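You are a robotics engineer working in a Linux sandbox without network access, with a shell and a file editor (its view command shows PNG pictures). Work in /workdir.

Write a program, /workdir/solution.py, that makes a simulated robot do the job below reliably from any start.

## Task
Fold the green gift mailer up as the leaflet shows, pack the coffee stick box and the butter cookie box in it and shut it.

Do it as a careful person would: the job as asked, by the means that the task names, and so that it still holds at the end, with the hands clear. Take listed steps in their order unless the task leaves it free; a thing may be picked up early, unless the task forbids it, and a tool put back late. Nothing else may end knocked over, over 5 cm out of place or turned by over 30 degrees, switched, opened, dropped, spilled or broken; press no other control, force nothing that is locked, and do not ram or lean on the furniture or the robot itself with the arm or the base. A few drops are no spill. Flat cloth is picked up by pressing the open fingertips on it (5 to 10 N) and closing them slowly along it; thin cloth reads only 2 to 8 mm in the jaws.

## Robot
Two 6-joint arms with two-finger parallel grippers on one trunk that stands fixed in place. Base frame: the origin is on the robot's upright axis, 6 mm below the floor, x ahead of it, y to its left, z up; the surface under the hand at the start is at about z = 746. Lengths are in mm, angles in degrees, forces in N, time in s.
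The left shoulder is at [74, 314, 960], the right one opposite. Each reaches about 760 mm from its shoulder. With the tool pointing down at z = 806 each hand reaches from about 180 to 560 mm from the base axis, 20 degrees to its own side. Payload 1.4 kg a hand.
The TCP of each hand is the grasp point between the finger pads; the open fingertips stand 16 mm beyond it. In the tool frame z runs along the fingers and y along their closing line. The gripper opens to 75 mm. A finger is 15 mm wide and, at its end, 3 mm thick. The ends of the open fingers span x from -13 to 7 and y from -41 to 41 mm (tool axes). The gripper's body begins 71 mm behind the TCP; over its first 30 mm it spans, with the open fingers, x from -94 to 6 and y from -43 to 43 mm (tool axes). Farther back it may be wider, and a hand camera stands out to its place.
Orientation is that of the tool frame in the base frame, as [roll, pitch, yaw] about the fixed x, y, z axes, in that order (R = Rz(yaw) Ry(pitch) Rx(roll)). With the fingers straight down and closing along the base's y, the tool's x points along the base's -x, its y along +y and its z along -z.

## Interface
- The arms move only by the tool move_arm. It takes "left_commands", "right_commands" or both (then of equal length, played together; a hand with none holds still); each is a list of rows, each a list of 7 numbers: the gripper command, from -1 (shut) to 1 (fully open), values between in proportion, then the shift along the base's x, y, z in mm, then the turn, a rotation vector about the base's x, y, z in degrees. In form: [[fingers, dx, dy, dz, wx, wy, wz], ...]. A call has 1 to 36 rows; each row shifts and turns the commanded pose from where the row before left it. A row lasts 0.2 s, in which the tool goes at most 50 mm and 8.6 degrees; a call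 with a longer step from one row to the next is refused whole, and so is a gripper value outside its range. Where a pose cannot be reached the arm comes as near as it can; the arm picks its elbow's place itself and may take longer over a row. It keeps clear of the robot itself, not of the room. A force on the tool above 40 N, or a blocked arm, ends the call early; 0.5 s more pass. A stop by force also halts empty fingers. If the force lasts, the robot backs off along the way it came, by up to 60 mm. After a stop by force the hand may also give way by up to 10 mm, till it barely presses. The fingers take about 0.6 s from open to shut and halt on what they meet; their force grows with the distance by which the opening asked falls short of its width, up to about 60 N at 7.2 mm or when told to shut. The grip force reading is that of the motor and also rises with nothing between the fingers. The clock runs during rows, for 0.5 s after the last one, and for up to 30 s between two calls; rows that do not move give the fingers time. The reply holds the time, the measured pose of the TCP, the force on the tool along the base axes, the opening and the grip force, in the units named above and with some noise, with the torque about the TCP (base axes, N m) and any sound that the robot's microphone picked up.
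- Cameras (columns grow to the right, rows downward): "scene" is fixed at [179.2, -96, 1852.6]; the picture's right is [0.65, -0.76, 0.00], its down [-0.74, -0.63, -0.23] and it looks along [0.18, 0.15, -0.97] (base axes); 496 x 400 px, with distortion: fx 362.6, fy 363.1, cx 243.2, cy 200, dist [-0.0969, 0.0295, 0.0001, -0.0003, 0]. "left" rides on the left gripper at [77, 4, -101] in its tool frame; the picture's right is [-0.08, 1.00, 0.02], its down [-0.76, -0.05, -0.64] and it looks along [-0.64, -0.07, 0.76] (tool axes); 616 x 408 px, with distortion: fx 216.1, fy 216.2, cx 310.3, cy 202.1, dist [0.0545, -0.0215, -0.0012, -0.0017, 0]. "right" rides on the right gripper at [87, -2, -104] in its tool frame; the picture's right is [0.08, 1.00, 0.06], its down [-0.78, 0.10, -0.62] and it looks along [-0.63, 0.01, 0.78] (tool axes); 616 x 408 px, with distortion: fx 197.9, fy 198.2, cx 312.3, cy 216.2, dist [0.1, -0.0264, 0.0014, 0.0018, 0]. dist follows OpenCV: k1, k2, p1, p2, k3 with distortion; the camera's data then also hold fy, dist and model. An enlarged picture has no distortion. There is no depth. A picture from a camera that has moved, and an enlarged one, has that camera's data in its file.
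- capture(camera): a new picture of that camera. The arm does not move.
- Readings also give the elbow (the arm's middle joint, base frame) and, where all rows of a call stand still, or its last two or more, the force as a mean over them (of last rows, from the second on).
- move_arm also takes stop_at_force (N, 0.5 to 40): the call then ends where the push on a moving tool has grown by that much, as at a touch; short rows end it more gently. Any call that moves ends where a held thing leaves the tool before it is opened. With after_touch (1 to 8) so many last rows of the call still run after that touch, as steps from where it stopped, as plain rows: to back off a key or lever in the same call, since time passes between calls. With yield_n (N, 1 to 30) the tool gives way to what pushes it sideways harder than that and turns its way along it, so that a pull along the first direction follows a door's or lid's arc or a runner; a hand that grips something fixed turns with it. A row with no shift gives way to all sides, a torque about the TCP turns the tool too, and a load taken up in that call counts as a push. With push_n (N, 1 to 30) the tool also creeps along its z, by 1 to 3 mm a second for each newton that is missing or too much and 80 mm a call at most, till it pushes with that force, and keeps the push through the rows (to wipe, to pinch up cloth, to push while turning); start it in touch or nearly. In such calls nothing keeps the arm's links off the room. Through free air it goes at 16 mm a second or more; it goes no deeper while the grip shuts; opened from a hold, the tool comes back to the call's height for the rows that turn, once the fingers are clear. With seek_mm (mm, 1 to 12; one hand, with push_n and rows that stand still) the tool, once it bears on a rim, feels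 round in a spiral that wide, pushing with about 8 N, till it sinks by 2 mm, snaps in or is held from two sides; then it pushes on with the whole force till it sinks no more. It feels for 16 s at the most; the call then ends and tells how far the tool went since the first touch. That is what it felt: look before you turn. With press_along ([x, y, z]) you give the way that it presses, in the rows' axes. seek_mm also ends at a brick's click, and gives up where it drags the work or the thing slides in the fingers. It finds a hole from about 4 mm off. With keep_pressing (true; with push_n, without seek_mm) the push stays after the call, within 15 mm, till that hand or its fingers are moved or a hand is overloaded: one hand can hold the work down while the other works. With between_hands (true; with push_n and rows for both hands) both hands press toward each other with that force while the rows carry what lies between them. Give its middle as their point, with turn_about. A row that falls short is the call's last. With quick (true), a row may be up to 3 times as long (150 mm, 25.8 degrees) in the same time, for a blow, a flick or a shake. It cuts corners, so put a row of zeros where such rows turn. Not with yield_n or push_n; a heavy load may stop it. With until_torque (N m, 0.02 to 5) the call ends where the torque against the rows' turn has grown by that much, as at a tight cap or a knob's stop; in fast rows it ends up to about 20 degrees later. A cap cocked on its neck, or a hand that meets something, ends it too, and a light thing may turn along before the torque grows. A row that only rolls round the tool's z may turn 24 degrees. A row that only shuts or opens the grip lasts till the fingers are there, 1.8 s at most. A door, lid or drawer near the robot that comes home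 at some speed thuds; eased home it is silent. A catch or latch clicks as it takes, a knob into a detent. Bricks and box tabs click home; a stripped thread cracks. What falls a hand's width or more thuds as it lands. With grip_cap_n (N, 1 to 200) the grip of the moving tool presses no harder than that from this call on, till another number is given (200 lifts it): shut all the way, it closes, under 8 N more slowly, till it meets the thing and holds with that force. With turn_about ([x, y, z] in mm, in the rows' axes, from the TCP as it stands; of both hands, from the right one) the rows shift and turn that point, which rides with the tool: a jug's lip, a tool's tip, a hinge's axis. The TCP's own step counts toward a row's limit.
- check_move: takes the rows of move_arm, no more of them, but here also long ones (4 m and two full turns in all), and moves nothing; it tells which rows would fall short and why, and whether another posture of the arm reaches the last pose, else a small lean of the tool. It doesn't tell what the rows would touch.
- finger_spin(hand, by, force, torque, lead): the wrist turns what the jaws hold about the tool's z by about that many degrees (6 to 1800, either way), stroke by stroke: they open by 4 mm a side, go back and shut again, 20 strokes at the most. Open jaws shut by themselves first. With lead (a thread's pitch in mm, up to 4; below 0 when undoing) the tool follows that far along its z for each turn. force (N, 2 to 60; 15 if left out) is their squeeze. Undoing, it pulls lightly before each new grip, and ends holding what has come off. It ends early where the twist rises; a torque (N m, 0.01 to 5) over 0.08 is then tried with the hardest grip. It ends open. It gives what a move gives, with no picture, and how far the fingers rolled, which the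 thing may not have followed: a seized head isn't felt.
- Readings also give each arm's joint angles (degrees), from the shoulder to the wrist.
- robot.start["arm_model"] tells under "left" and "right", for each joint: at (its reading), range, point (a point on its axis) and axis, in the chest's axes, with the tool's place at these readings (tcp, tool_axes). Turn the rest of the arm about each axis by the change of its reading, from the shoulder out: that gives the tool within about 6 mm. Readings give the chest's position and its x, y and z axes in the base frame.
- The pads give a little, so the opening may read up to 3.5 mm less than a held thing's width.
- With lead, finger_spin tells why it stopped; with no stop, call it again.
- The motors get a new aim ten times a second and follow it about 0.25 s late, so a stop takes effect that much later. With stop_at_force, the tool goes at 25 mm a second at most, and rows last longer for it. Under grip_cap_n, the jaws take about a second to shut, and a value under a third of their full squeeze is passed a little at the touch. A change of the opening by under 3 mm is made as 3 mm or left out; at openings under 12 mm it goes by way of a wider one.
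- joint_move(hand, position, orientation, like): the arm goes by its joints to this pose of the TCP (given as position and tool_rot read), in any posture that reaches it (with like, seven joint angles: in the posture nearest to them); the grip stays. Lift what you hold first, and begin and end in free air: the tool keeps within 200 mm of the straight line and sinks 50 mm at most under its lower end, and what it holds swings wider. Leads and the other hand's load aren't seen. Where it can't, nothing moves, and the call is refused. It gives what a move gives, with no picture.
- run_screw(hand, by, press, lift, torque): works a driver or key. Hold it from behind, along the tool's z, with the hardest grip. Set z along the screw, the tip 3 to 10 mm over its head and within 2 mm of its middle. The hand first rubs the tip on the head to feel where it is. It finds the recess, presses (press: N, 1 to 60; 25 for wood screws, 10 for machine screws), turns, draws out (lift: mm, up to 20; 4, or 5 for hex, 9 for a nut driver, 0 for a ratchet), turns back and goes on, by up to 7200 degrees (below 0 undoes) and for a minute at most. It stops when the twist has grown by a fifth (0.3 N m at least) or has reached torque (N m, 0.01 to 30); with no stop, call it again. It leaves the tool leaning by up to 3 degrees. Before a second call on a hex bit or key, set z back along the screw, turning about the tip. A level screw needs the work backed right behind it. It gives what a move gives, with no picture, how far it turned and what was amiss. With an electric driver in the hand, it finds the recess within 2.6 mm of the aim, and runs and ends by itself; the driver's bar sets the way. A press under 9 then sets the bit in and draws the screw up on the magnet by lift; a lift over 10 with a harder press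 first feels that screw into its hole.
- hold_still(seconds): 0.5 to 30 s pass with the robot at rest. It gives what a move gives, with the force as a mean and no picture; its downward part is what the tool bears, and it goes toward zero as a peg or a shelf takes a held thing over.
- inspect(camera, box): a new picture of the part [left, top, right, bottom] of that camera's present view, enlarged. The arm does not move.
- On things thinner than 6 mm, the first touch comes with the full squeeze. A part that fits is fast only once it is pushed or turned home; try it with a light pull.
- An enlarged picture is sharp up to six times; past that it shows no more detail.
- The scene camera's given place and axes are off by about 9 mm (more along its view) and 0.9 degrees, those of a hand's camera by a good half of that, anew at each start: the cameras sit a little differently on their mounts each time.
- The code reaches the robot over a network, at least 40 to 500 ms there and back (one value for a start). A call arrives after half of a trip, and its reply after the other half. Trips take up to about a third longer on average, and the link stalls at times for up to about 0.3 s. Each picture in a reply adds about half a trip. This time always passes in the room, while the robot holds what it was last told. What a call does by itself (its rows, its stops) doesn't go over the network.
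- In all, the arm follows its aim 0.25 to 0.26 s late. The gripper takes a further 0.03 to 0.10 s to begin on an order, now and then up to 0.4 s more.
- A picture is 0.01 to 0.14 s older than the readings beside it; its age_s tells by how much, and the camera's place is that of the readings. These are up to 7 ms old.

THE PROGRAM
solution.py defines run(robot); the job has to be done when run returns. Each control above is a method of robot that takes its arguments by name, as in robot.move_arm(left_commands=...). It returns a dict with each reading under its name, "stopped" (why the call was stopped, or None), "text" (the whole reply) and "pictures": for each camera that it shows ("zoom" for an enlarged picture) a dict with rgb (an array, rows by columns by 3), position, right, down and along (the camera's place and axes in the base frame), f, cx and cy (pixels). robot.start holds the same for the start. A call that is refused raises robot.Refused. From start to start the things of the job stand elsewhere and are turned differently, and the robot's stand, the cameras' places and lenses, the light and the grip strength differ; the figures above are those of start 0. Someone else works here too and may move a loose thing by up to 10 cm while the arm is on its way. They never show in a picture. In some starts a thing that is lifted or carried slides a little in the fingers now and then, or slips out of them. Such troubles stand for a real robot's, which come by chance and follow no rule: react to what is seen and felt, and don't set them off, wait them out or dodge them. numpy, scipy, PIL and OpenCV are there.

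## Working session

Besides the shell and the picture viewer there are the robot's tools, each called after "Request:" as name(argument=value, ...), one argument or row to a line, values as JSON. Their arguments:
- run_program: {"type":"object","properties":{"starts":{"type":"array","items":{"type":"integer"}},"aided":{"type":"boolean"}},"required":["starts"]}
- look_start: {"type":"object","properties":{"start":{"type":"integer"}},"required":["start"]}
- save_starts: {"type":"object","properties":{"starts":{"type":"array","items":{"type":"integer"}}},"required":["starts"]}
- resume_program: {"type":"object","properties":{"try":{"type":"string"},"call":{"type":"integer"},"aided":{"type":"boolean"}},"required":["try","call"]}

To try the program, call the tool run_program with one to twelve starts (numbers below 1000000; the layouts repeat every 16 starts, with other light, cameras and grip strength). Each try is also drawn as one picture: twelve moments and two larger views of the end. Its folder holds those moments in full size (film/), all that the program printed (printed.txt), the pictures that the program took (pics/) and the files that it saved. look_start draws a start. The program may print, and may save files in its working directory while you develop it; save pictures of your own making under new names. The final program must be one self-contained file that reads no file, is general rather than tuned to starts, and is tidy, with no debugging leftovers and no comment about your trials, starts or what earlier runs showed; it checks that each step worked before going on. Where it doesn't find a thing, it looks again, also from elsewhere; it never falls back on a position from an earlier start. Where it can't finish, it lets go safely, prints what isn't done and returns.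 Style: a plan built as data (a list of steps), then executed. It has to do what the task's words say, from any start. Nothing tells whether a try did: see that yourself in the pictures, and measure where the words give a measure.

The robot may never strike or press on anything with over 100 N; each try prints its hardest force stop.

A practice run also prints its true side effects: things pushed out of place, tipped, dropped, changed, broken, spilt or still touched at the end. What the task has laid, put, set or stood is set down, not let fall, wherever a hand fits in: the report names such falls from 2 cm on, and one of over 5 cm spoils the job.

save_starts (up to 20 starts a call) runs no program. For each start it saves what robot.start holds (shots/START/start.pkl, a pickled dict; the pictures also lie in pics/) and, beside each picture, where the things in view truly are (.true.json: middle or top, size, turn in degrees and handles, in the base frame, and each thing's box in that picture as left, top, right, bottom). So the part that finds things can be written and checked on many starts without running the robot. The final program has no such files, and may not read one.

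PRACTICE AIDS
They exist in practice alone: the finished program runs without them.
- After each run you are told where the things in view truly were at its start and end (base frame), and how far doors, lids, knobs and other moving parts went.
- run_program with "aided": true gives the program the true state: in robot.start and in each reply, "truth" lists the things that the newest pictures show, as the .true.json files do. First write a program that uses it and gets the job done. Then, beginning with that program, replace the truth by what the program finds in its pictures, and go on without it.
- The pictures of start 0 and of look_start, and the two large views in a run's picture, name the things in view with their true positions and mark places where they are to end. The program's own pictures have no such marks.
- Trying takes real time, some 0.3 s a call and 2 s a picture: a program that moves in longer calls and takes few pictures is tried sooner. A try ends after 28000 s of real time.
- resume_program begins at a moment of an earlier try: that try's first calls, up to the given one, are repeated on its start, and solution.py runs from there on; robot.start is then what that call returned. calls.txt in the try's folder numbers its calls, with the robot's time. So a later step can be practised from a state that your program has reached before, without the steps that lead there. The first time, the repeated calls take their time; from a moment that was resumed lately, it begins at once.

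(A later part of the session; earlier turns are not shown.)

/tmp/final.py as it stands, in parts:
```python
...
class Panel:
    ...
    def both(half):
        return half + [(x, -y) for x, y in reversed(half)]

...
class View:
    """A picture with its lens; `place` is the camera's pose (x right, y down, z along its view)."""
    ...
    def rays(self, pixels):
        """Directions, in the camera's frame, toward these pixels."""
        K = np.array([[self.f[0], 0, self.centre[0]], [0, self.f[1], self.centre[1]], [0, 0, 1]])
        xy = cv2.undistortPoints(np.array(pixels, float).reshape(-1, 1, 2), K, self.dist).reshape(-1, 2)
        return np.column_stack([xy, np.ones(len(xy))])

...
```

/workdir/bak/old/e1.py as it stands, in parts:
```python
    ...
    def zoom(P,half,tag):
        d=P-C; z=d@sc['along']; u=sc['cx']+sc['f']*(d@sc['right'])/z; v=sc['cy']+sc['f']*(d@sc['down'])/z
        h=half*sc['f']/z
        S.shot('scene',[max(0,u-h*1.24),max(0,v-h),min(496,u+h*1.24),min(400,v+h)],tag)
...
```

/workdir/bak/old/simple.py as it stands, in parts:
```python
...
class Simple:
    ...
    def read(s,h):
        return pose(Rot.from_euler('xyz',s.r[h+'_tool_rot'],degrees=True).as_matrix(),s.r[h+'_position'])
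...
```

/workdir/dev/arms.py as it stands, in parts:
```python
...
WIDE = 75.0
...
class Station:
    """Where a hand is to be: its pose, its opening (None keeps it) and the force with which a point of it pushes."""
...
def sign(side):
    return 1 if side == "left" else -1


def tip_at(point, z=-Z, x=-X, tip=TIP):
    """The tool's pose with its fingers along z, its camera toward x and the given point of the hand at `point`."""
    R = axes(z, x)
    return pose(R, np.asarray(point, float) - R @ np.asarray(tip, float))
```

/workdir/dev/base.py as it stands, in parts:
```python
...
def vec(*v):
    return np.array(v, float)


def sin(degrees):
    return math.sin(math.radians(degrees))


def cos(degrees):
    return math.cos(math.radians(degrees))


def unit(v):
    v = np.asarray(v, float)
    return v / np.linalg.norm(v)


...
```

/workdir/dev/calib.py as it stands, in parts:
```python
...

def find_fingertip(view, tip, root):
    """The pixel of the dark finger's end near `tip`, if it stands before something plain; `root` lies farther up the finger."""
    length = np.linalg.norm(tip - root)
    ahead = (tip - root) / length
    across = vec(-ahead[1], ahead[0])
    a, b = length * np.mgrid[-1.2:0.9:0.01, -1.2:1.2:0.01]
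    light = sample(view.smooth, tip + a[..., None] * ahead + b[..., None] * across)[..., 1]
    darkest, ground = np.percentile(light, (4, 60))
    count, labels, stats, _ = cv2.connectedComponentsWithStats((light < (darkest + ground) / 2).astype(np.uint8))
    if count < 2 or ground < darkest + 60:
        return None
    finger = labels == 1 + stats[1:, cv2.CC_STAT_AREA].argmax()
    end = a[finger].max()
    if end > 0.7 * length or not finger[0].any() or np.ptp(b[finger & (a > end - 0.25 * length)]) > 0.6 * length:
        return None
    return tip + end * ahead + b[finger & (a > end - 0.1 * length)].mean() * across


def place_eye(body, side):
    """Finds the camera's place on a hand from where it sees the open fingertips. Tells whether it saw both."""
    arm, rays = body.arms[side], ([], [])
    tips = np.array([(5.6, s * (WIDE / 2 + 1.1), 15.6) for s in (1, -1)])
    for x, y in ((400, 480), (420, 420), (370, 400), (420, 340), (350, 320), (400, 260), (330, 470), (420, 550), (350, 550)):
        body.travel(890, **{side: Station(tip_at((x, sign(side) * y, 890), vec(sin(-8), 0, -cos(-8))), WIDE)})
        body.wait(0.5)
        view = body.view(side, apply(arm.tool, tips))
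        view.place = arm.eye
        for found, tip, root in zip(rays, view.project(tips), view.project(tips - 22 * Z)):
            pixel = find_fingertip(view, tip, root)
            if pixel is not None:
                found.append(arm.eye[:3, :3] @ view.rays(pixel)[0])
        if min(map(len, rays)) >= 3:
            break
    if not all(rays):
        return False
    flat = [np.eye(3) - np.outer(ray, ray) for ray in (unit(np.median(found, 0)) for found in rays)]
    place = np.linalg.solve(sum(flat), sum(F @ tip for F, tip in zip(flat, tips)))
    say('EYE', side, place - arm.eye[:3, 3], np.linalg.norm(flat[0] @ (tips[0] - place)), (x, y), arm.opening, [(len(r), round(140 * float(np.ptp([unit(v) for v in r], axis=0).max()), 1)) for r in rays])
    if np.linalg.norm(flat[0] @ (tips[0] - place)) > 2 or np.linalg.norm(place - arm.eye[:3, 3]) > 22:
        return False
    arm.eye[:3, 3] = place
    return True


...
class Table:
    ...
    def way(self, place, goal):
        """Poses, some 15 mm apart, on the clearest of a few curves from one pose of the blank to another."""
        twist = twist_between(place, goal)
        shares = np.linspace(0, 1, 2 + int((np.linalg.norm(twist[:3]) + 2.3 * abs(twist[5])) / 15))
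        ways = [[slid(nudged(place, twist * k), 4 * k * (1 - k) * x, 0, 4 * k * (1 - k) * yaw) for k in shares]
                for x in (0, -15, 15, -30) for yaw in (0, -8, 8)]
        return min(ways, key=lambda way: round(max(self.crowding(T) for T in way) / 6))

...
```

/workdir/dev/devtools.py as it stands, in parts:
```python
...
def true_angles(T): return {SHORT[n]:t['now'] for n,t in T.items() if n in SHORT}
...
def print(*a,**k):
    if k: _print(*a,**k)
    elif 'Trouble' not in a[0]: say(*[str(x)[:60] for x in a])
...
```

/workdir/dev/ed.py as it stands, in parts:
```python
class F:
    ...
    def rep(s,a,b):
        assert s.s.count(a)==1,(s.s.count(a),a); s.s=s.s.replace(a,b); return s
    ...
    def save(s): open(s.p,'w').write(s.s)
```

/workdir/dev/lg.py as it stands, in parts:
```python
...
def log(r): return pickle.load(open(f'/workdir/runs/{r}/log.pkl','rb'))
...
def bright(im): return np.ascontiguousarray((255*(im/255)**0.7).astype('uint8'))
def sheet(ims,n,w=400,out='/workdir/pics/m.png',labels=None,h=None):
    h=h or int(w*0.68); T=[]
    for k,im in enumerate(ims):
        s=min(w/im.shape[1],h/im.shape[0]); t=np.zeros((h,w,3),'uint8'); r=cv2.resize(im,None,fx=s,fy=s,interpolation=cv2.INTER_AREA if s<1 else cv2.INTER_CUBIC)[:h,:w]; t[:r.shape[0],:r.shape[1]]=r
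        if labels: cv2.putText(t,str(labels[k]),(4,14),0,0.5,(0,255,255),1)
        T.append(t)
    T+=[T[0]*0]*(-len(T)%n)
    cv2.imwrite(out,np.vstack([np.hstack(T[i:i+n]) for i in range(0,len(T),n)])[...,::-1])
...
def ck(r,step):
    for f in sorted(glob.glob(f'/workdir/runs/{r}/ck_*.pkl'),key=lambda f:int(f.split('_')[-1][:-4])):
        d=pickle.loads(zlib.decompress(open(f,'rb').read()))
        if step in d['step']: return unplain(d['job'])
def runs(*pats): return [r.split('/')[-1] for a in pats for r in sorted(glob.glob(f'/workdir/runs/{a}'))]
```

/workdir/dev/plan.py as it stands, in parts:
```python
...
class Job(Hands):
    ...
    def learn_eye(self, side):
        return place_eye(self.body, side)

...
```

```bash
cd /workdir && cp -r dev bak/dev_067 && cat dev/ed.py && python3 - <<'E'
exec(open('/workdir/dev/ed.py').read())
f=F('calib')
f.rep('ground < darkest + 60','ground < darkest + 32')
f.rep('''def place_eye(body, side):
    """Finds the camera's place on a hand from where it sees the open fingertips. Tells whether it saw both."""''','''def agreeing(rays):
    """The largest group of these rays that point the same way."""
    return max(([b for b in rays if np.linalg.norm(a - b) < 0.003] for a in rays), key=len, default=[])


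def place_eye(body, side, retries):
    """Finds the camera's place on a hand from where it sees the open fingertips. Tells whether it saw both."""''')
f.rep('''        body.travel(890, **{side: Station(tip_at((x, sign(side) * y, 890), vec(sin(-8), 0, -cos(-8))), WIDE)})
''','''        point = (x - 20 * retries, sign(side) * (y + 30 * retries), 890)
        body.travel(890, **{side: Station(tip_at(point, vec(sin(-8), 0, -cos(-8))), WIDE)})
''')
f.rep('''found.append(arm.eye[:3, :3] @ view.rays(pixel)[0])
        if min(map(len, rays)) >= 3:''','''found.append(unit(arm.eye[:3, :3] @ view.rays(pixel)[0]))
        if all(len(agreeing(found)) >= 3 for found in rays):''')
f.rep("unit(np.median(found, 0)) for found in rays","unit(np.median(agreeing(found), 0)) for found in rays")
f.save()
f=F('plan'); f.rep("place_eye(self.body, side)","place_eye(self.body, side, self.retries)"); f.save()
E
cat > /tmp/eye4.py <<'E'
exec(open('/tmp/eye.py').read().split("if __name__")[0])
data=pickle.load(open('/tmp/eyedata.pkl','rb'))
say=lambda *a:None
class B:
    def __init__(s,side,E,ds): s.arms={side:type('A',(),dict(eye=E.copy(),tool=np.eye(4),opening=75))()}; s.ds=list(ds); s.n=0
    def travel(s,*a,**k): pass
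    def wait(s,*a): pass
    def view(s,*a):
        s.n+=1
        if s.ds: return View(s.ds.pop(0))
        d=dict(data[0][3][0]); d['rgb']=d['rgb']*0; return View(d)
bad=0
for r,side,E,ds in data:
    b=B(side,E,ds); ok=place_eye(b,side,0)
    ref=None if r.startswith('067') else ck(r,'find the blank')
    d=np.linalg.norm(ref.body.arms[side].eye[:3,3]-b.arms[side].eye[:3,3]) if ref else -1
    if not ok or d>0.3 or '215' in r: print(r,side,ok,b.n,len(ds),round(d,2),b.arms[side].eye[:3,3]-E[:3,3])
print(len(data))
E
python3 /tmp/eye4.py
```

```text
class F:
    def __init__(s,n): s.p=f'/workdir/dev/{n}.py'; s.s=open(s.p).read()
    def rep(s,a,b):
        assert s.s.count(a)==1,(s.s.count(a),a); s.s=s.s.replace(a,b); return s
    def cut(s,a,b,new=''):
        assert s.s.count(a)==1,(s.s.count(a),a); i=s.s.index(a); j=s.s.index(b,i+1); s.s=s.s[:i]+new+s.s[j:]; return s
    def save(s): open(s.p,'w').write(s.s)
052_start56 left True 5 9 0.8 [-4.4 -2.6 -2.1]
052_start76 left True 4 9 0.95 [-1.3  2.4 -0.6]
053_start56 left True 5 9 0.79 [-4.3 -2.6 -2.1]
057_start83 left True 4 9 0.41 [  7.2   1.7 -10.4]
057_start87 left True 3 6 0.44 [-7.9 -8.2  9.1]
057_start94 left True 6 8 0.42 [ 6.4  1.  -3.8]
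057_start95 left True 6 9 0.44 [-3.2  0.9 -1.1]
058_start94 left True 6 8 0.35 [ 6.5  1.  -3.9]
058_start95 left True 6 9 0.38 [-3.2  0.9 -1.1]
065_start112 left True 5 9 0.46 [ 0.5 -1.4  3.4]
067_start215 left True 4 9 -1 [ 5.9  3.2 -1.8]
139
```

```bash
cd /workdir && sed -n 141,280p dev/arms.py; awk '$2>700 && $2<1100 && $4!="move_arm" && $4!="hold_still"' runs/067_start210/calls.txt | tr '\n' ';'
```

```text
        for step in steps:
            self.sent = nudged(self.sent, step)
        self.station = station

    def compliance(self):
        """How far the fingertips give way, in mm for each newton."""
        T, points, directions = self.chain.forward(self.q)
        J = np.cross(directions, apply(T, TIP) - points).T
        return (J / self.STIFFNESS) @ J.T

    def reaches(self, T, margin=3):
        q, _ = self.chain.solve(T, EASY)
        q, miss = self.chain.solve(nudged(T, -self.terms(q) @ self.errors), q)
        return miss < 0.5 and (q > self.chain.low + margin).all() and (q < self.chain.high - margin).all()

    def inward(self, point):
        """The level way from a point to the shoulder."""
        return (apply(self.chain.chest, self.chain.point[0]) - point) * (1, 1, 0)

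    def above(self, station, level, q):
        """A station raised to a level, and drawn toward the shoulder as far as the reach demands; and its joint angles."""
        for back in range(0, 151, 15):
            raised = Station(pose(p=back * unit(self.inward(station.T[:3, 3]))) @ station.T, station.gap).raised(level)
            angles, miss = self.chain.solve(raised.T, q)
            if miss < 3 and angles[2] > 35:
                return raised, angles
        raised = station.raised(level)
        return raised, self.chain.solve(raised.T, q)[0]

    def route(self, goal, level):
        """Stations that go up to a level, swing over by turning the joints evenly, and go down to the goal."""
        goal = self.station.toward(goal, 1)
        if rows_needed(self.aim, goal.T, 25) == 1:
            return self.station.path_to(goal, self.station.rows_to(goal, 25))
        (up, first), (over, last) = self.above(self.station, level, self.q), self.above(goal, level, EASY)
        count = up.rows_to(over, 45)
        while True:
            swing = [Station(self.chain.forward(first + (last - first) * k / count)[0], goal.gap).raised(level)
                     for k in range(1, count)] + [over]
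            if count > 90 or all(rows_needed(a.T, b.T, 46, 7.8) == 1 for a, b in zip([up] + swing, swing)):
                break
            count += 1 + count // 8
        return self.station.path_to(up, self.station.rows_to(up, 30)) + swing + over.path_to(goal, over.rows_to(goal, 25))

    def pieces(self, tool):
        """The arm and hand as convex pieces in the base frame, with the tool at this pose."""
        _, points, directions = self.chain.forward(self.chain.solve(tool, self.q)[0])
        out = sign(self.side) * directions[4]
        wrist = points[4] - out * ((points[4] - points[3]) @ out)
        ball = np.array([unit((x, y, z)) for x in (-1, 0, 1) for y in (-1, 0, 1) for z in (-1, 0, 1) if x or y or z])
        bend = points[2] + 60 * unit(cross(points[3] - points[2], cross(Z, points[3] - points[0])))
        links = [(points[0] - 70 * Z, points[1], 55), (points[1], points[2], 48), (points[2], bend, 48), (bend, points[3], 45),
                 (points[3], points[4], 42), (wrist, wrist + 65 * out, 38)]
        return ([np.vstack([a + r * ball, b + r * ball]) for a, b, r in links]
                + [apply(tool, piece) for piece in hand_pieces(self.opening) + CAMERA_PIECES])


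class Body:
    """Both arms and the cameras."""

    def __init__(self, robot):
        self.robot = robot
        self.arms = {side: Arm(robot.start, side) for side in SIDES}
        self.cameras = {name: View(robot.start["pictures"][name]) for name in (*SIDES, "scene")}
        self.clicks = 0

    def play(self, paths, most=None, **options):
        """Plays, for each hand named, a list of stations, one for each row.

        A hand that pushes gets nowhere, so its rows go in calls too short to count as blocked."""
        count = max(len(path) for path in paths.values())
        paths = {side: path + path[-1:] * (count - len(path)) for side, path in paths.items()}
        most = most or (2 if any(station.push.any() for path in paths.values() for station in path) else 36)
        first = 0
        while first < count:
            first += self.call({side: path[first:first + most] for side, path in paths.items()}, options)

    def call(self, paths, options):
        """Makes one call and tells how many of its rows are done. A stop drops what both hands were told."""
        rows = {side: self.arms[side].rows(path) for side, path in paths.items()}
        reply = self.robot.move_arm(**{f"{side}_commands": rows[side] for side in paths}, **options)
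        self.take(reply)
        why = reply["stopped"] or next((f"{key}: {text}" for key, text in reply.items() if "out of reach" in key), "")
        ended, short = re.search(r"row (\d+)", why), re.search(r"(\w+) hand.*short by ([\d.]+)", why)
        for side, path in paths.items():
            done = int(ended[1]) if ended else len(path)
            self.arms[side].advance(rows[side][:done], path[:done][-1], float(short[2]) if short and short[1] == side else 0)
        if reply["stopped"]:
            idle = {side: [arm.station] for side, arm in self.arms.items() if side not in paths}
            for arm in self.arms.values():
                arm.sent, arm.station = arm.reading, Station(arm.tool, arm.station.gap)
            if "held thing left" in why:
                if idle:
                    self.move(**idle)
                return done - 1
        if why:
            raise Trouble(f"a move ended early: {why}")
        return done

    def wait(self, seconds):
        self.take(self.robot.hold_still(seconds=seconds))

    def take(self, reply):
        self.reply = reply  # dev
        self.clicks += reply.get("heard", "").count("click")
        for arm in self.arms.values():
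            arm.update(reply)

    def move(self, speed=20.0, squeeze=None, **ways):
        """Takes the hands named through their stations together, at up to `speed` mm a row."""
        paths = {side: [self.arms[side].station] for side in ways}
        for k in range(max(len(way) for way in ways.values())):
            goals = {side: way[min(k, len(way) - 1)] for side, way in ways.items()}
            count = max(paths[side][-1].rows_to(goal, speed) for side, goal in goals.items())
            for side, goal in goals.items():
                paths[side] += paths[side][-1].path_to(goal, count)
        self.play({side: path[1:] for side, path in paths.items()}, **({"grip_cap_n": squeeze} if squeeze else {}))

    def travel(self, level, **goals):
        """Takes free hands up till their fingertips are at a level, over to their stations and down."""
        paths = {side: self.arms[side].route(goal, level) for side, goal in goals.items()}
        for side in goals:
            self.arms[side].trim = np.zeros(6)
        self.play(paths)

    def settle(self, *sides, within=0.8, tries=3):
        """Trims the commands of hands in free air till they stand where they are aimed."""
        for _ in range(tries):
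            sides = [side for side in sides
                     if np.abs(apply(self.arms[side].tool, TIP) - apply(self.arms[side].aim, TIP)).max() > within]
            if not sides:
                return
            for side in sides:
                arm = self.arms[side]
                J = arm.chain.jacobian(arm.q)[1] * vec(1, 1, 1, 0.7, 0.7, 0.7)[:, None]
                off = twist_between(arm.tool, arm.aim) * vec(1, 1, 1, 0.7, 0.7, 0.7)
                step = np.linalg.solve(J.T @ J + 0.1 * np.eye(6), J.T @ off)
                arm.trim = np.clip(arm.trim + 0.85 * step, -2.5, 2.5)
            self.move(**{side: [self.arms[side].station] for side in sides})

446 710.2 s inspect;447 710.7 s inspect;448 711.2 s inspect;483 763.6 s inspect;484 764.2 s inspect;485 764.7 s inspect;487 766.6 s inspect;488 767.1 s inspect;489 767.6 s inspect;503 790.4 s inspect;504 791.0 s inspect;505 791.5 s inspect;519 810.4 s inspect;520 810.9 s inspect;536 834.8 s inspect;537 835.2 s inspect;553 858.6 s inspect;554 859.1 s inspect;618 947.2 s inspect;619 947.7 s inspect;661 1007.1 s inspect;662 1007.6 s inspect;681 1036.7 s inspect;682 1037.2 s inspect;
```

```bash
cd /workdir && python3 - <<'E'
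exec(open('/workdir/dev/ed.py').read())
f=F('calib')
f.rep('ground < darkest + 32','ground < darkest + contrast')
f.rep('def find_fingertip(view, tip, root):','def find_fingertip(view, tip, root, contrast):')
f.rep('pixel = find_fingertip(view, tip, root)','pixel = find_fingertip(view, tip, root, 60 - 17 * retries)')
f.save()
E
sed -i 's/b=B(side,E,ds); ok=place_eye(b,side,0)/b=B(side,E,ds); ok=place_eye(b,side,0)\n    if not ok: print(r,"retry"); b=B(side,E,ds); ok=place_eye(b,side,1)/' /tmp/eye4.py; python3 /tmp/eye4.py
python3 - <<'E'
exec(open('/workdir/dev/lg.py').read())
fs=sorted(glob.glob('/workdir/runs/067_start210/pics/*zoom.png'),key=lambda f:int(f.split('/')[-1].split('_')[0]))
calls=[l.split() for l in open('/workdir/runs/067_start210/calls.txt') if 'inspect' in l]
print(len(fs),len(calls))
m={int(c[0]):f for c,f in zip(calls,fs)}
ks=[553,554,618,619,661,662,681,682]
sheet([bright(cv2.imread(m[k])[...,::-1]) for k in ks],2,620,labels=ks,h=400)
E
```

```text
067_start215 retry
067_start215 left True 9 9 -1 [ 5.9  3.2 -1.8]
139
92 92
```

View /workdir/pics/m.png

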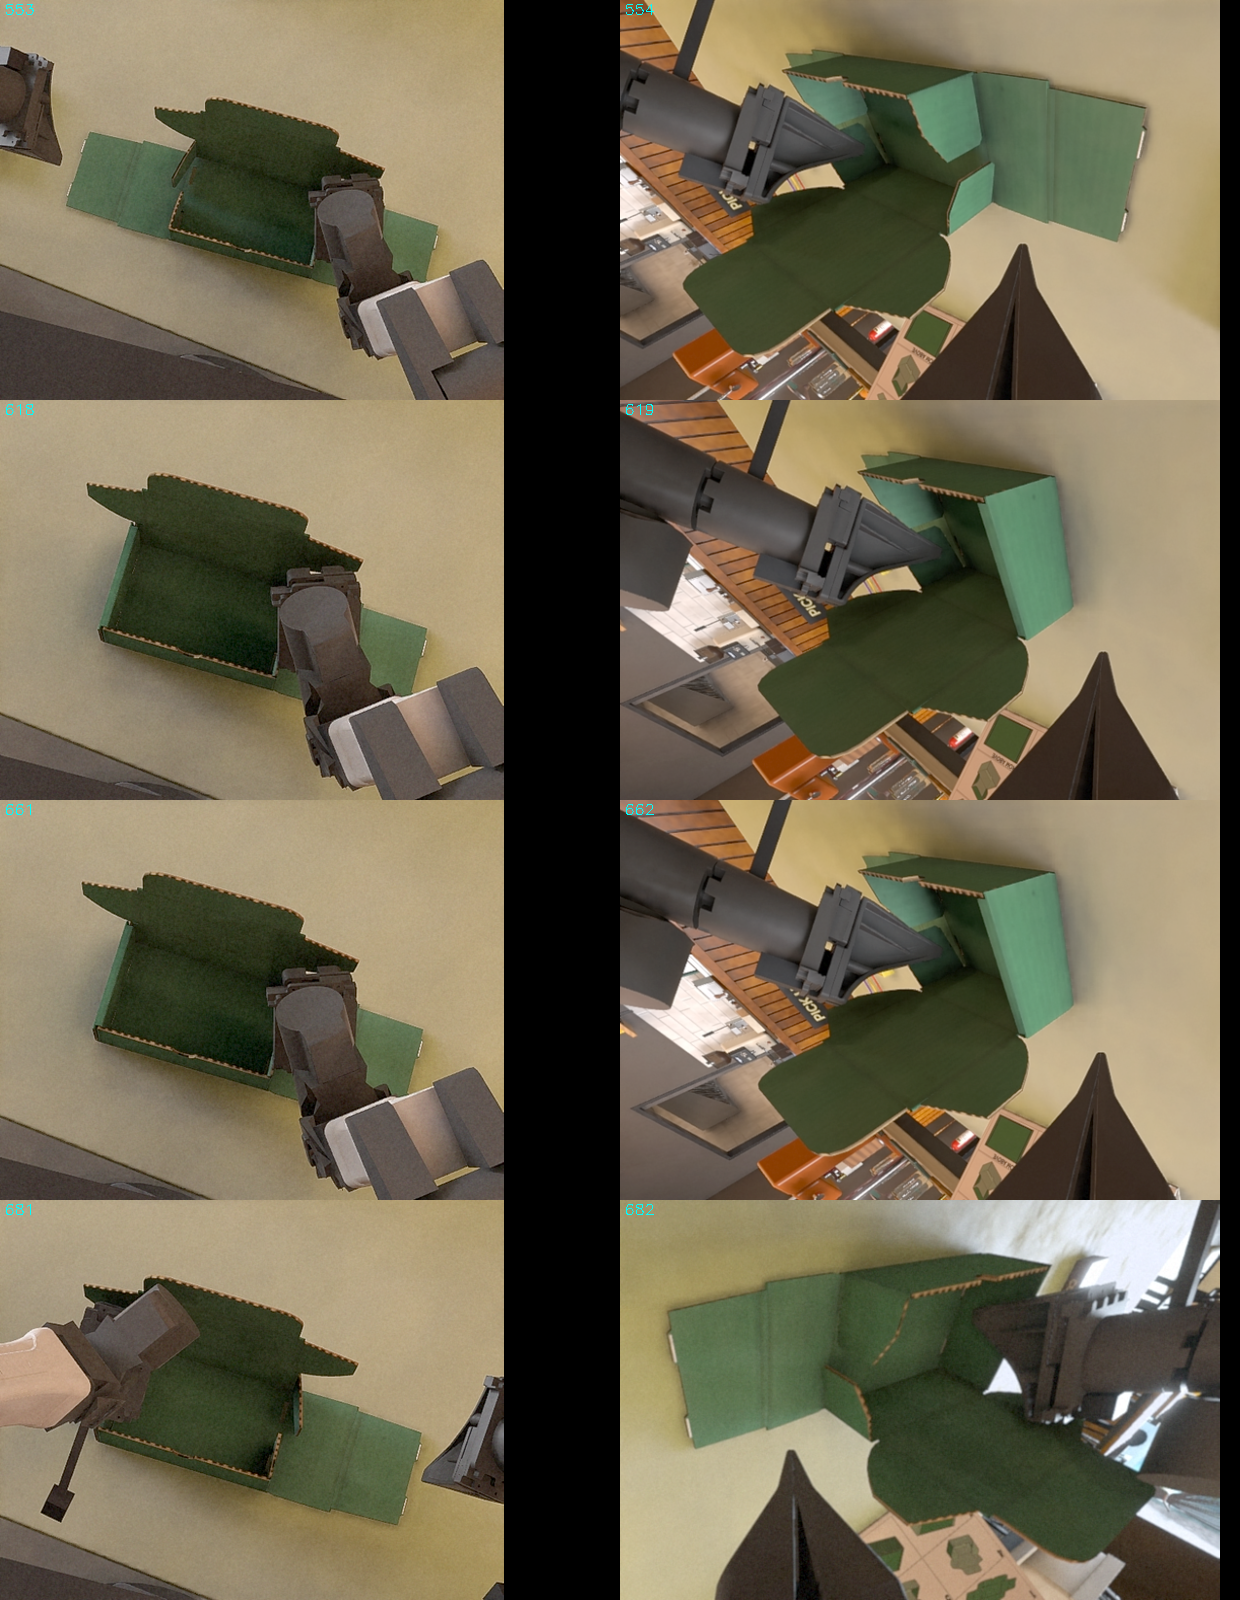

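```bash
cd /workdir && awk '$1>=555 && $1<=682 {printf "%s:%s%s ", $1,$2,($4=="move_arm"?"":$4)}' runs/067_start210/calls.txt; cat > solution.py <<'E'
def run(robot):
    for c in ("scene", "left", "right"):
        for t in robot.capture(camera=c)["truth"]:
            if "mailer" in t["name"]:
                print(c, t["name"][17:], {k: v for k, v in t.items() if k in ("centre", "yaw", "at", "angle", "value", "turned_to", "joint")})
E
```

```text
555:862.4 556:863.5 557:865.1 558:866.4 559:867.8 560:868.8 561:871.7 562:872.9 563:874.2 564:875.3 565:876.5 566:877.5 567:878.8 568:880.1 569:881.2 570:882.4 571:883.6 572:884.7 573:886.3 574:887.5 575:888.8 576:890.0 577:891.3 578:892.9 579:894.0 580:895.1 581:896.5 582:898.0 583:899.6 584:901.1 585:902.4 586:904.1 587:905.4 588:906.8 589:908.0 590:909.3 591:910.4 592:911.6 593:912.8 594:914.1 595:915.3 596:916.6 597:917.8 598:919.5 599:920.8 600:921.9 601:923.1 602:924.3 603:925.5 604:926.8 605:928.0 606:929.3 607:930.6 608:931.8 609:932.8 610:934.0 611:935.3 612:936.6 613:937.8 614:939.0 615:940.0 616:944.4 617:946.9 618:947.2inspect 619:947.7inspect 620:950.7 621:951.8 622:952.9 623:954.6 624:955.7 625:956.8 626:957.8 627:959.9 628:961.2hold_still 629:962.2 630:963.5 631:964.7 632:965.9 633:967.7 634:968.8 635:970.0 636:971.2 637:972.5 638:974.2 639:975.5 640:976.7 641:978.5 642:979.8 643:980.8 644:982.1 645:983.3 646:984.6 647:985.9 648:987.1 649:988.4 650:990.2 651:991.4 652:992.5 653:993.7 654:994.9 655:996.2 656:997.9 657:999.2 658:1000.2 659:1004.3 660:1006.8 661:1007.1inspect 662:1007.6inspect 663:1010.6 664:1011.6 665:1013.3 666:1014.3 667:1016.4 668:1017.7hold_still 669:1018.7 670:1020.0 671:1021.2 672:1022.5 673:1024.2 674:1025.3 675:1027.1 676:1028.3 677:1029.6 678:1030.8 679:1033.3 680:1036.4 681:1036.7inspect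 682:1037.2inspect 
```

Request:
resume_program(
  try="067_start210",
  call=617,
  aided=true,
)

```text
start 210: the program ran to its end; ended at 948 s after 3 calls; force stops 0; side effects: gift mailer right back ear is still touched; picture: runs/069_start210/film.png
truly, at the start (base frame, mm): green gift mailer middle [324.0, 22.0, 738.0], turned -109.0 degrees; coffee stick box middle [399.0, 351.0, 746.0], turned 67.0 degrees; green gift mailer inside top [327.0, 21.0, 740.0], turned -109.0 degrees; butter cookie box middle [390.0, -252.0, 746.0], turned 15.0 degrees; green gift mailer left inner wall middle [385.0, 201.0, 738.0], turned to 0.0 degrees (shut 90.0, open 0.0); green gift mailer left wall top middle [374.0, 169.0, 738.0], turned to 0.0 degrees (shut 90.0, open 0.0); green gift mailer left front ear middle [279.0, 152.0, 738.0], turned to -0.0 degrees (shut 90.0, open 0.0); green gift mailer left outer wall middle [363.0, 136.0, 738.0], turned to -0.0 degrees (shut 90.0, open 0.0); green gift mailer right outer wall middle [285.0, -91.0, 738.0], turned to -0.0 degrees (shut 90.0, open 0.0); green gift mailer right wall top middle [274.0, -124.0, 738.0], turned to 0.0 degrees (shut 90.0, open 0.0); green gift mailer right front ear middle [209.0, -53.0, 738.0], turned to -0.0 degrees (shut 90.0, open 0.0); green gift mailer right inner wall middle [262.0, -157.0, 738.0], turned to 0.0 degrees (shut 90.0, open 0.0); green gift mailer right back ear middle [368.0, -108.0, 738.0], turned to 0.0 degrees (shut 90.0, open 0.0); green gift mailer left back ear middle [438.0, 98.0, 738.0], turned to 0.0 degrees (shut 90.0, open 0.0); green gift mailer front wall middle [243.0, 50.0, 738.0], turned to 0.0 degrees (shut 90.0, open 0.0);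 green gift mailer back wall middle [405.0, -5.0, 738.0], turned to -0.0 degrees (shut 90.0, open 0.0)
truly, at the end (base frame, mm): green gift mailer middle [357.0, -7.0, 738.0], turned -92.0 degrees; coffee stick box middle [404.0, 341.0, 746.0], turned 0.0 degrees; green gift mailer inside top [361.0, -7.0, 740.0], turned -92.0 degrees; butter cookie box middle [407.0, -365.0, 746.0], turned 0.0 degrees; green gift mailer right back ear middle [386.0, -101.0, 769.0], turned to 69.6 degrees (shut 90.0, open 0.0); green gift mailer right outer wall middle [353.0, -127.0, 739.0], turned to 0.5 degrees (shut 90.0, open 0.0); green gift mailer right front ear middle [324.0, -90.0, 768.0], turned to 92.3 degrees (shut 90.0, open 0.0); green gift mailer right wall top middle [351.0, -162.0, 739.0], turned to -0.1 degrees (shut 90.0, open 0.0); green gift mailer right lid wing middle [411.0, -109.0, 854.0], turned to 0.9 degrees (shut 90.0, open 0.0); green gift mailer right inner wall middle [350.0, -196.0, 739.0], turned to 0.1 degrees (shut 90.0, open 0.0); green gift mailer back wall middle [412.0, -9.0, 770.0], turned to 87.9 degrees (shut 90.0, open 0.0); green gift mailer front wall middle [304.0, -5.0, 770.0], turned to 91.0 degrees (shut 90.0, open 0.0); green gift mailer lid middle [415.0, -9.0, 854.0], turned to 0.2 degrees (shut 90.0, open 0.0); green gift mailer left lid wing middle [419.0, 91.0, 854.0], turned to 0.4 degrees (shut 90.0, open 0.0); green gift mailer left wall top middle [360.0, 78.0, 802.0], turned to 75.1 degrees (shut 90.0, open 0.0); green gift mailer left outer wall middle [360.0, 82.0, 770.0], turned to 89.7 degrees (shut 90.0, open 0.0)
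truly, parts that move: green gift mailer left inner wall turns from 90 (shut) to 0 (open) degrees: 0 at the start, 0 to 110.3 on the way, 104.5 at the end; green gift mailer left wall top turns from 90 (shut) to 0 (open) degrees: 0 at the start, -0.1 to 77 on the way, 75.1 at the end; green gift mailer left front ear turns from 90 (shut) to 0 (open) degrees: -0 at the start, -68.9 to 157.1 on the way, 89.5 at the end; green gift mailer left outer wall turns from 90 (shut) to 0 (open) degrees: -0 at the start, -0 to 90.4 on the way, 89.7 at the end; green gift mailer right outer wall turns from 90 (shut) to 0 (open) degrees: -0 at the start, -0 to 6.3 on the way, 0.5 at the end; green gift mailer right wall top turns from 90 (shut) to 0 (open) degrees: 0 at the start, -0.1 to 0 on the way, -0.1 at the end; green gift mailer right front ear turns from 90 (shut) to 0 (open) degrees: -0 at the start, -68.9 to 158.4 on the way, 92.3 at the end; green gift mailer right inner wall turns from 90 (shut) to 0 (open) degrees: 0 at the start, 0 to 0.1 on the way, 0.1 at the end
scene  {'centre': [357.0, -7.0, 738.0], 'yaw': -92.0}
scene  inside {'yaw': -92.0}
scene  right back ear {'centre': [386.0, -101.0, 769.0]}
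scene  right outer wall {'centre': [353.0, -127.0, 739.0]}
scene  right front ear {'centre': [324.0, -90.0, 768.0]}
scene  right wall top {'centre': [351.0, -162.0, 739.0]}
scene  right lid wing {'centre': [411.0, -109.0, 854.0]}
scene  right inner wall {'centre': [350.0, -196.0, 739.0]}
scene  back wall {'centre': [412.0, -9.0, 770.0]}
scene  front wall {'centre': [304.0, -5.0, 770.0]}
scene  lid {'centre': [415.0, -9.0, 854.0]}
scene  left lid wing {'centre': [419.0, 91.0, 854.0]}
scene  left wall top {'centre': [360.0, 78.0, 802.0]}
scene  left outer wall {'centre': [360.0, 82.0, 770.0]}
left  {'centre': [357.0, -7.0, 738.0], 'yaw': -92.0}
left  inside {'yaw': -92.0}
left  right back ear {'centre': [386.0, -101.0, 769.0]}
left  right outer wall {'centre': [353.0, -127.0, 739.0]}
left  right front ear {'centre': [324.0, -90.0, 768.0]}
left  right wall top {'centre': [351.0, -162.0, 739.0]}
left  right lid wing {'centre': [411.0, -109.0, 854.0]}
left  right inner wall {'centre': [350.0, -196.0, 739.0]}
left  back wall {'centre': [412.0, -9.0, 770.0]}
left  front wall {'centre': [304.0, -5.0, 770.0]}
left  lid {'centre': [415.0, -9.0, 854.0]}
left  left lid wing {'centre': [419.0, 91.0, 854.0]}
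left  left wall top {'centre': [360.0, 78.0, 802.0]}
left  left outer wall {'centre': [360.0, 82.0, 770.0]}
right  {'centre': [357.0, -7.0, 738.0], 'yaw': -92.0}
right  inside {'yaw': -92.0}
right  right back ear {'centre': [386.0, -101.0, 769.0]}
right  right outer wall {'centre': [353.0, -127.0, 739.0]}
right  right front ear {'centre': [324.0, -90.0, 768.0]}
right  right wall top {'centre': [351.0, -162.0, 739.0]}
right  right lid wing {'centre': [411.0, -109.0, 854.0]}
right  right inner wall {'centre': [350.0, -196.0, 739.0]}
right  back wall {'centre': [412.0, -9.0, 770.0]}
right  front wall {'centre': [304.0, -5.0, 770.0]}
right  lid {'centre': [415.0, -9.0, 854.0]}
right  left lid wing {'centre': [419.0, 91.0, 854.0]}
right  left wall top {'centre': [360.0, 78.0, 802.0]}
right  left outer wall {'centre': [360.0, 82.0, 770.0]}
```

```bash
cd /workdir && python3 final.py && grep -n "def pinching" -A22 dev/fold.py; grep -n "def raise_back" -A32 dev/plan.py;  grep -n "def holds_back" -A4 dev/*.py; grep -n "def rolled" -A4 dev/*.py; grep -n "def peek" -A16 dev/devtools.py; cat /tmp/seat.py
```

```text
undefined set()
unused set()
2068 lines; longest 144
169:    def pinching(self, side, angles, press=0.0, on=(0, 0)):
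170-        """The station of a pinching hand for these angles, as it presses a point of the floor onto the table."""
171-        panel, grip = self.pinched[side]
172-        T = frames(self.place, angles)[panel] @ grip
173-        return Station(T, 0, -press * Z, apply(inv(T) @ self.place, (*on, 0)))
174-
175-    def bend(self, side, goals, press, on):
176-        """Takes the pinched panel along as creases turn to their goals."""
177-        count = max(math.ceil(sum(abs(goal - self.angles[name]) for name, goal in goals.items()) / 6), 1)
178-        path = [self.pinching(side, {n: a + (goals.get(n, a) - a) * k / count for n, a in self.angles.items()}, press, on)
179-                for k in range(count + 1)]
180-        self.move(side, path[:1])
181-        self.body.play({side: path[1:]}, 36)
182-        self.angles.update(goals)
183-
184-    def drag(self, press, lean, **ways):
185-        """Presses fingertips on a thing and takes it along, as each hand named follows its points in the base frame."""
186-        def station(side, k, rise, force=(0, 0, 0)):
187-            inward = self.body.arms[side].inward(ways[side][k])
188-            R = attitude(sign(side) * Y, lean, unit(inward), np.interp(np.linalg.norm(inward), (380, 600, 690), (0, 38, 58)))
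189-            return Station(pose(R, ways[side][k] + rise * Z - R @ CORNER), 0, force, CORNER)
190-
191-        def lag(side, k):
dev/fold.py:274:    def holds_back(self, side):
dev/fold.py-275-        return side in self.pinched and self.pinched[side][0] == f"{side} back ear" and self.body.arms[side].opening > 0.8
dev/fold.py-276-
dev/fold.py-277-    def raise_back(self, last):
dev/fold.py-278-        """Raises the back wall hand over hand by its standing ears. The hand `last` is left holding it."""
dev/plan.py:269:    def rolled(self, side):
dev/plan.py-270-        return self.angles[f"{side} outer"] > 80
dev/plan.py-271-
dev/plan.py-272-    def fold_side(self, side):
dev/plan.py-273-        """Raises a side wall, rolls it over the ears and locks it, while the other hand holds the mailer."""
66:def peek(job,tag,*cams):
67-    vs=[job.body.view(c,corners_of(frames(job.place,{})) if c=='scene' else None) for c in (*cams,'scene')]
68-    record(job,tag,vs); T=DEV['truth']
69-    moved=twist_between(job.place,job.corr@true_place(T))[[0,1,2,5]] if '' in T and hasattr(job,'corr') else None
70-    say('PEEK',tag,'moved',moved,'tilt',T.get('',{}).get('tilt'),brief({n:a for n,a in true_angles(T).items() if abs(a-job.angles[n])>3}))
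71-def troubled(job,trouble):
72-    say('TROUBLE',trouble); peek(job,'trouble',*SIDES); DEV['troubles']+=1
73-    if DEV['troubles']>MAX_TROUBLE: raise Stop()
74-def plain(o):
75-    if isinstance(o,dict): return {k:plain(v) for k,v in o.items()}
76-    if isinstance(o,(list,tuple)): return type(o)(plain(v) for v in o)
77-    if isinstance(o,Spy): return None
78-    if callable(o) and hasattr(o,'__name__'): return {'__f':o.__name__}
79-    if isinstance(o,View): return {'__c':'View',**{k:v for k,v in o.__dict__.items() if k not in('rgb','smooth','card','votes')}}
80-    if isinstance(o,Table): return {'__c':'Table','shape':o.shape,'free':(o.room>0).astype(np.uint8)}
81-    if type(o).__name__ in globals() and hasattr(o,'__dict__'): return {'__c':type(o).__name__,**plain(o.__dict__)}
82-    return o
import glob,sys,re
for d in [x for p in sys.argv[2:] for x in sorted(glob.glob(f'/workdir/runs/{p}*'))]:
    on=False; out=''
    for l in open(d+'/out.txt'):
        if 'STEP' in l:
            on=f'lock the {sys.argv[1]} side' in l
            if on and 'try 1' not in l: out+='\n      | '
        if not on: continue
        if 'PEEK curled' in l or 'PEEK trouble' in l: out+=' '.join(re.findall(r'[LR](?:outer|top|inner)=\d+',l)).replace('outer','o').replace('inner','i').replace('top','t')+' : '
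        m=re.search(r'seat (\d+) (\d+) (\d+) (\d+) ([\d.]+) \[(.*)\]',l)
        if m: p=[float(x) for x in m[6].split()]; out+=(f't{m[2]}' if m[1]!='10' else f'{m[3]}/{m[4]}')+f'={m[5]}({abs(p[1]):.0f},{p[2]:.0f}) '
        if 'click' in l and 'NOTE' in l: out+='C'*l.count('click')+' '
        if 'TROUBLE' in l: out+='TROUBLE '
    print(d[-12:].strip('/s'),out[:420])
```

```bash
cd /workdir; sed -n 277,304p dev/fold.py; cat > /tmp/bk.py <<'E'
exec(open('/workdir/dev/lg.py').read())
for r in runs('057*','058*','065*'):
    L=[e for e in log(r) if e['tag']=='curled']
    if not L: continue
    A=true_angles(L[0]['truth']); on=False; n=0; tr=0
    for l in open(f'/workdir/runs/{r}/out.txt'):
        if 'STEP' in l: on='lock the left side' in l
        if on: n+=' seat ' in l; tr+='TROUBLE' in l
    print(r,{k:round(A[k],1) for k in ('back','front') if k in A},'pinches',n,'troubles',tr)
E
python3 /tmp/bk.py
```

```text
    def raise_back(self, last):
        """Raises the back wall hand over hand by its standing ears. The hand `last` is left holding it."""
        for side, lean, goal in ((last, 24, 27), (other(last), 19, 60), (last, 20, 87)):
            s, ear, lean = sign(side), f"{side} back ear", lean - self.angles["back"]
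            if self.angles["back"] < goal - 5:
                self.unsure = {"back": (0, 96), "lid": (-3, 9), ear: (60, 108)}
                if not self.holds_back(side):
                    grip = tip_at((54 + 28, s * (85 + 30), 0), vec(sin(lean), -s * cos(lean), 0), -X, (-3, 0, 5))
                    self.pinch(side, ear, grip, 90)
                self.bend(side, {ear: 70}, 6, (45, s * 70))
                if other(side) in self.pinched:
                    self.let_go(other(side), gap=30, rise=60)
                    self.angles[f"{other(side)} back ear"] = 86.0
                self.bend(side, {"back": goal}, 8, (45, s * 70))
                self.unsure = {"back": (goal - 15, goal + 8), "lid": (-3, 9), f"{other(side)} back ear": (69, 99)}
                self.look()
                self.pinched[side] = (ear, inv(frames(self.place, self.angles)[ear]) @ self.body.arms[side].aim)

    def square_ear(self, side):
        """Pushes a back ear in over the floor, where its lower edge does not hold the side flap down."""
        s, ear = sign(side), self.hinge(f"{side} back ear", x=54 + 30)
        R = attitude(-X, 40, s * Y, 25)
        before, square = (self.at(ear.point(90, 42) + s * out * Y, R, 0, tip=finger(R, -s * Y, 2.2)) for out in (30, 0))
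        self.reach(side, before, 90)
        self.move(side, [square], 8)
        self.body.settle(side, within=1.5)
        say('  squared', self.tip(side))
        self.move(side, [before])
057_start83 {'back': 87.2, 'front': 90.9} pinches 5 troubles 0
057_start84 {'back': 88.0, 'front': 91.1} pinches 5 troubles 0
057_start85 {'back': 88.5, 'front': 91.2} pinches 5 troubles 0
057_start86 {'back': 88.9, 'front': 90.7} pinches 5 troubles 0
057_start87 {'front': 91.2} pinches 6 troubles 0
057_start88 {'back': 87.8} pinches 6 troubles 0
057_start89 {'front': 90.4} pinches 5 troubles 1
057_start92 {'front': 90.2} pinches 4 troubles 1
057_start94 {'front': 91.2} pinches 20 troubles 1
057_start95 {'front': 87.6} pinches 11 troubles 1
057_start96 {'front': 91.1} pinches 6 troubles 0
058_start103 {'back': 87.7, 'front': 90.8} pinches 5 troubles 0
058_start82 {'back': 88.1, 'front': 90.6} pinches 5 troubles 0
058_start85 {'front': 91.0} pinches 6 troubles 0
058_start89 {'front': 91.0} pinches 11 troubles 0
058_start90 {'front': 90.4} pinches 7 troubles 0
058_start91 {'back': 88.0, 'front': 91.0} pinches 7 troubles 0
058_start92 {'back': 87.4, 'front': 90.5} pinches 7 troubles 0
058_start93 {'front': 90.4} pinches 7 troubles 0
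058_start94 {'back': 87.2, 'front': 90.8} pinches 5 troubles 0
058_start95 {'front': 90.7} pinches 8 troubles 0
058_start97 {'back': 88.1, 'front': 90.3} pinches 6 troubles 0
058_start99 {'front': 90.8} pinches 6 troubles 0
065_start100 {'front': 90.0} pinches 8 troubles 0
065_start101 {'front': 90.8} pinches 16 troubles 0
065_start102 {'back': 87.6, 'front': 90.7} pinches 6 troubles 0
065_start104 {'back': 87.6, 'front': 90.9} pinches 6 troubles 0
065_start105 {'back': 87.5, 'front': 91.2} pinches 6 troubles 0
065_start106 {'back': 87.7} pinches 6 troubles 0
065_start107 {'front': 91.1} pinches 8 troubles 0
065_start108 {'back': 87.9, 'front': 90.9} pinches 6 troubles 0
065_start109 {'back': 87.9, 'front': 90.6} pinches 6 troubles 0
065_start110 {'front': 90.4} pinches 7 troubles 0
065_start112 {'back': 87.3, 'front': 91.0} pinches 13 troubles 0
065_start98 {'back': 87.4, 'front': 91.2} pinches 7 troubles 0
```

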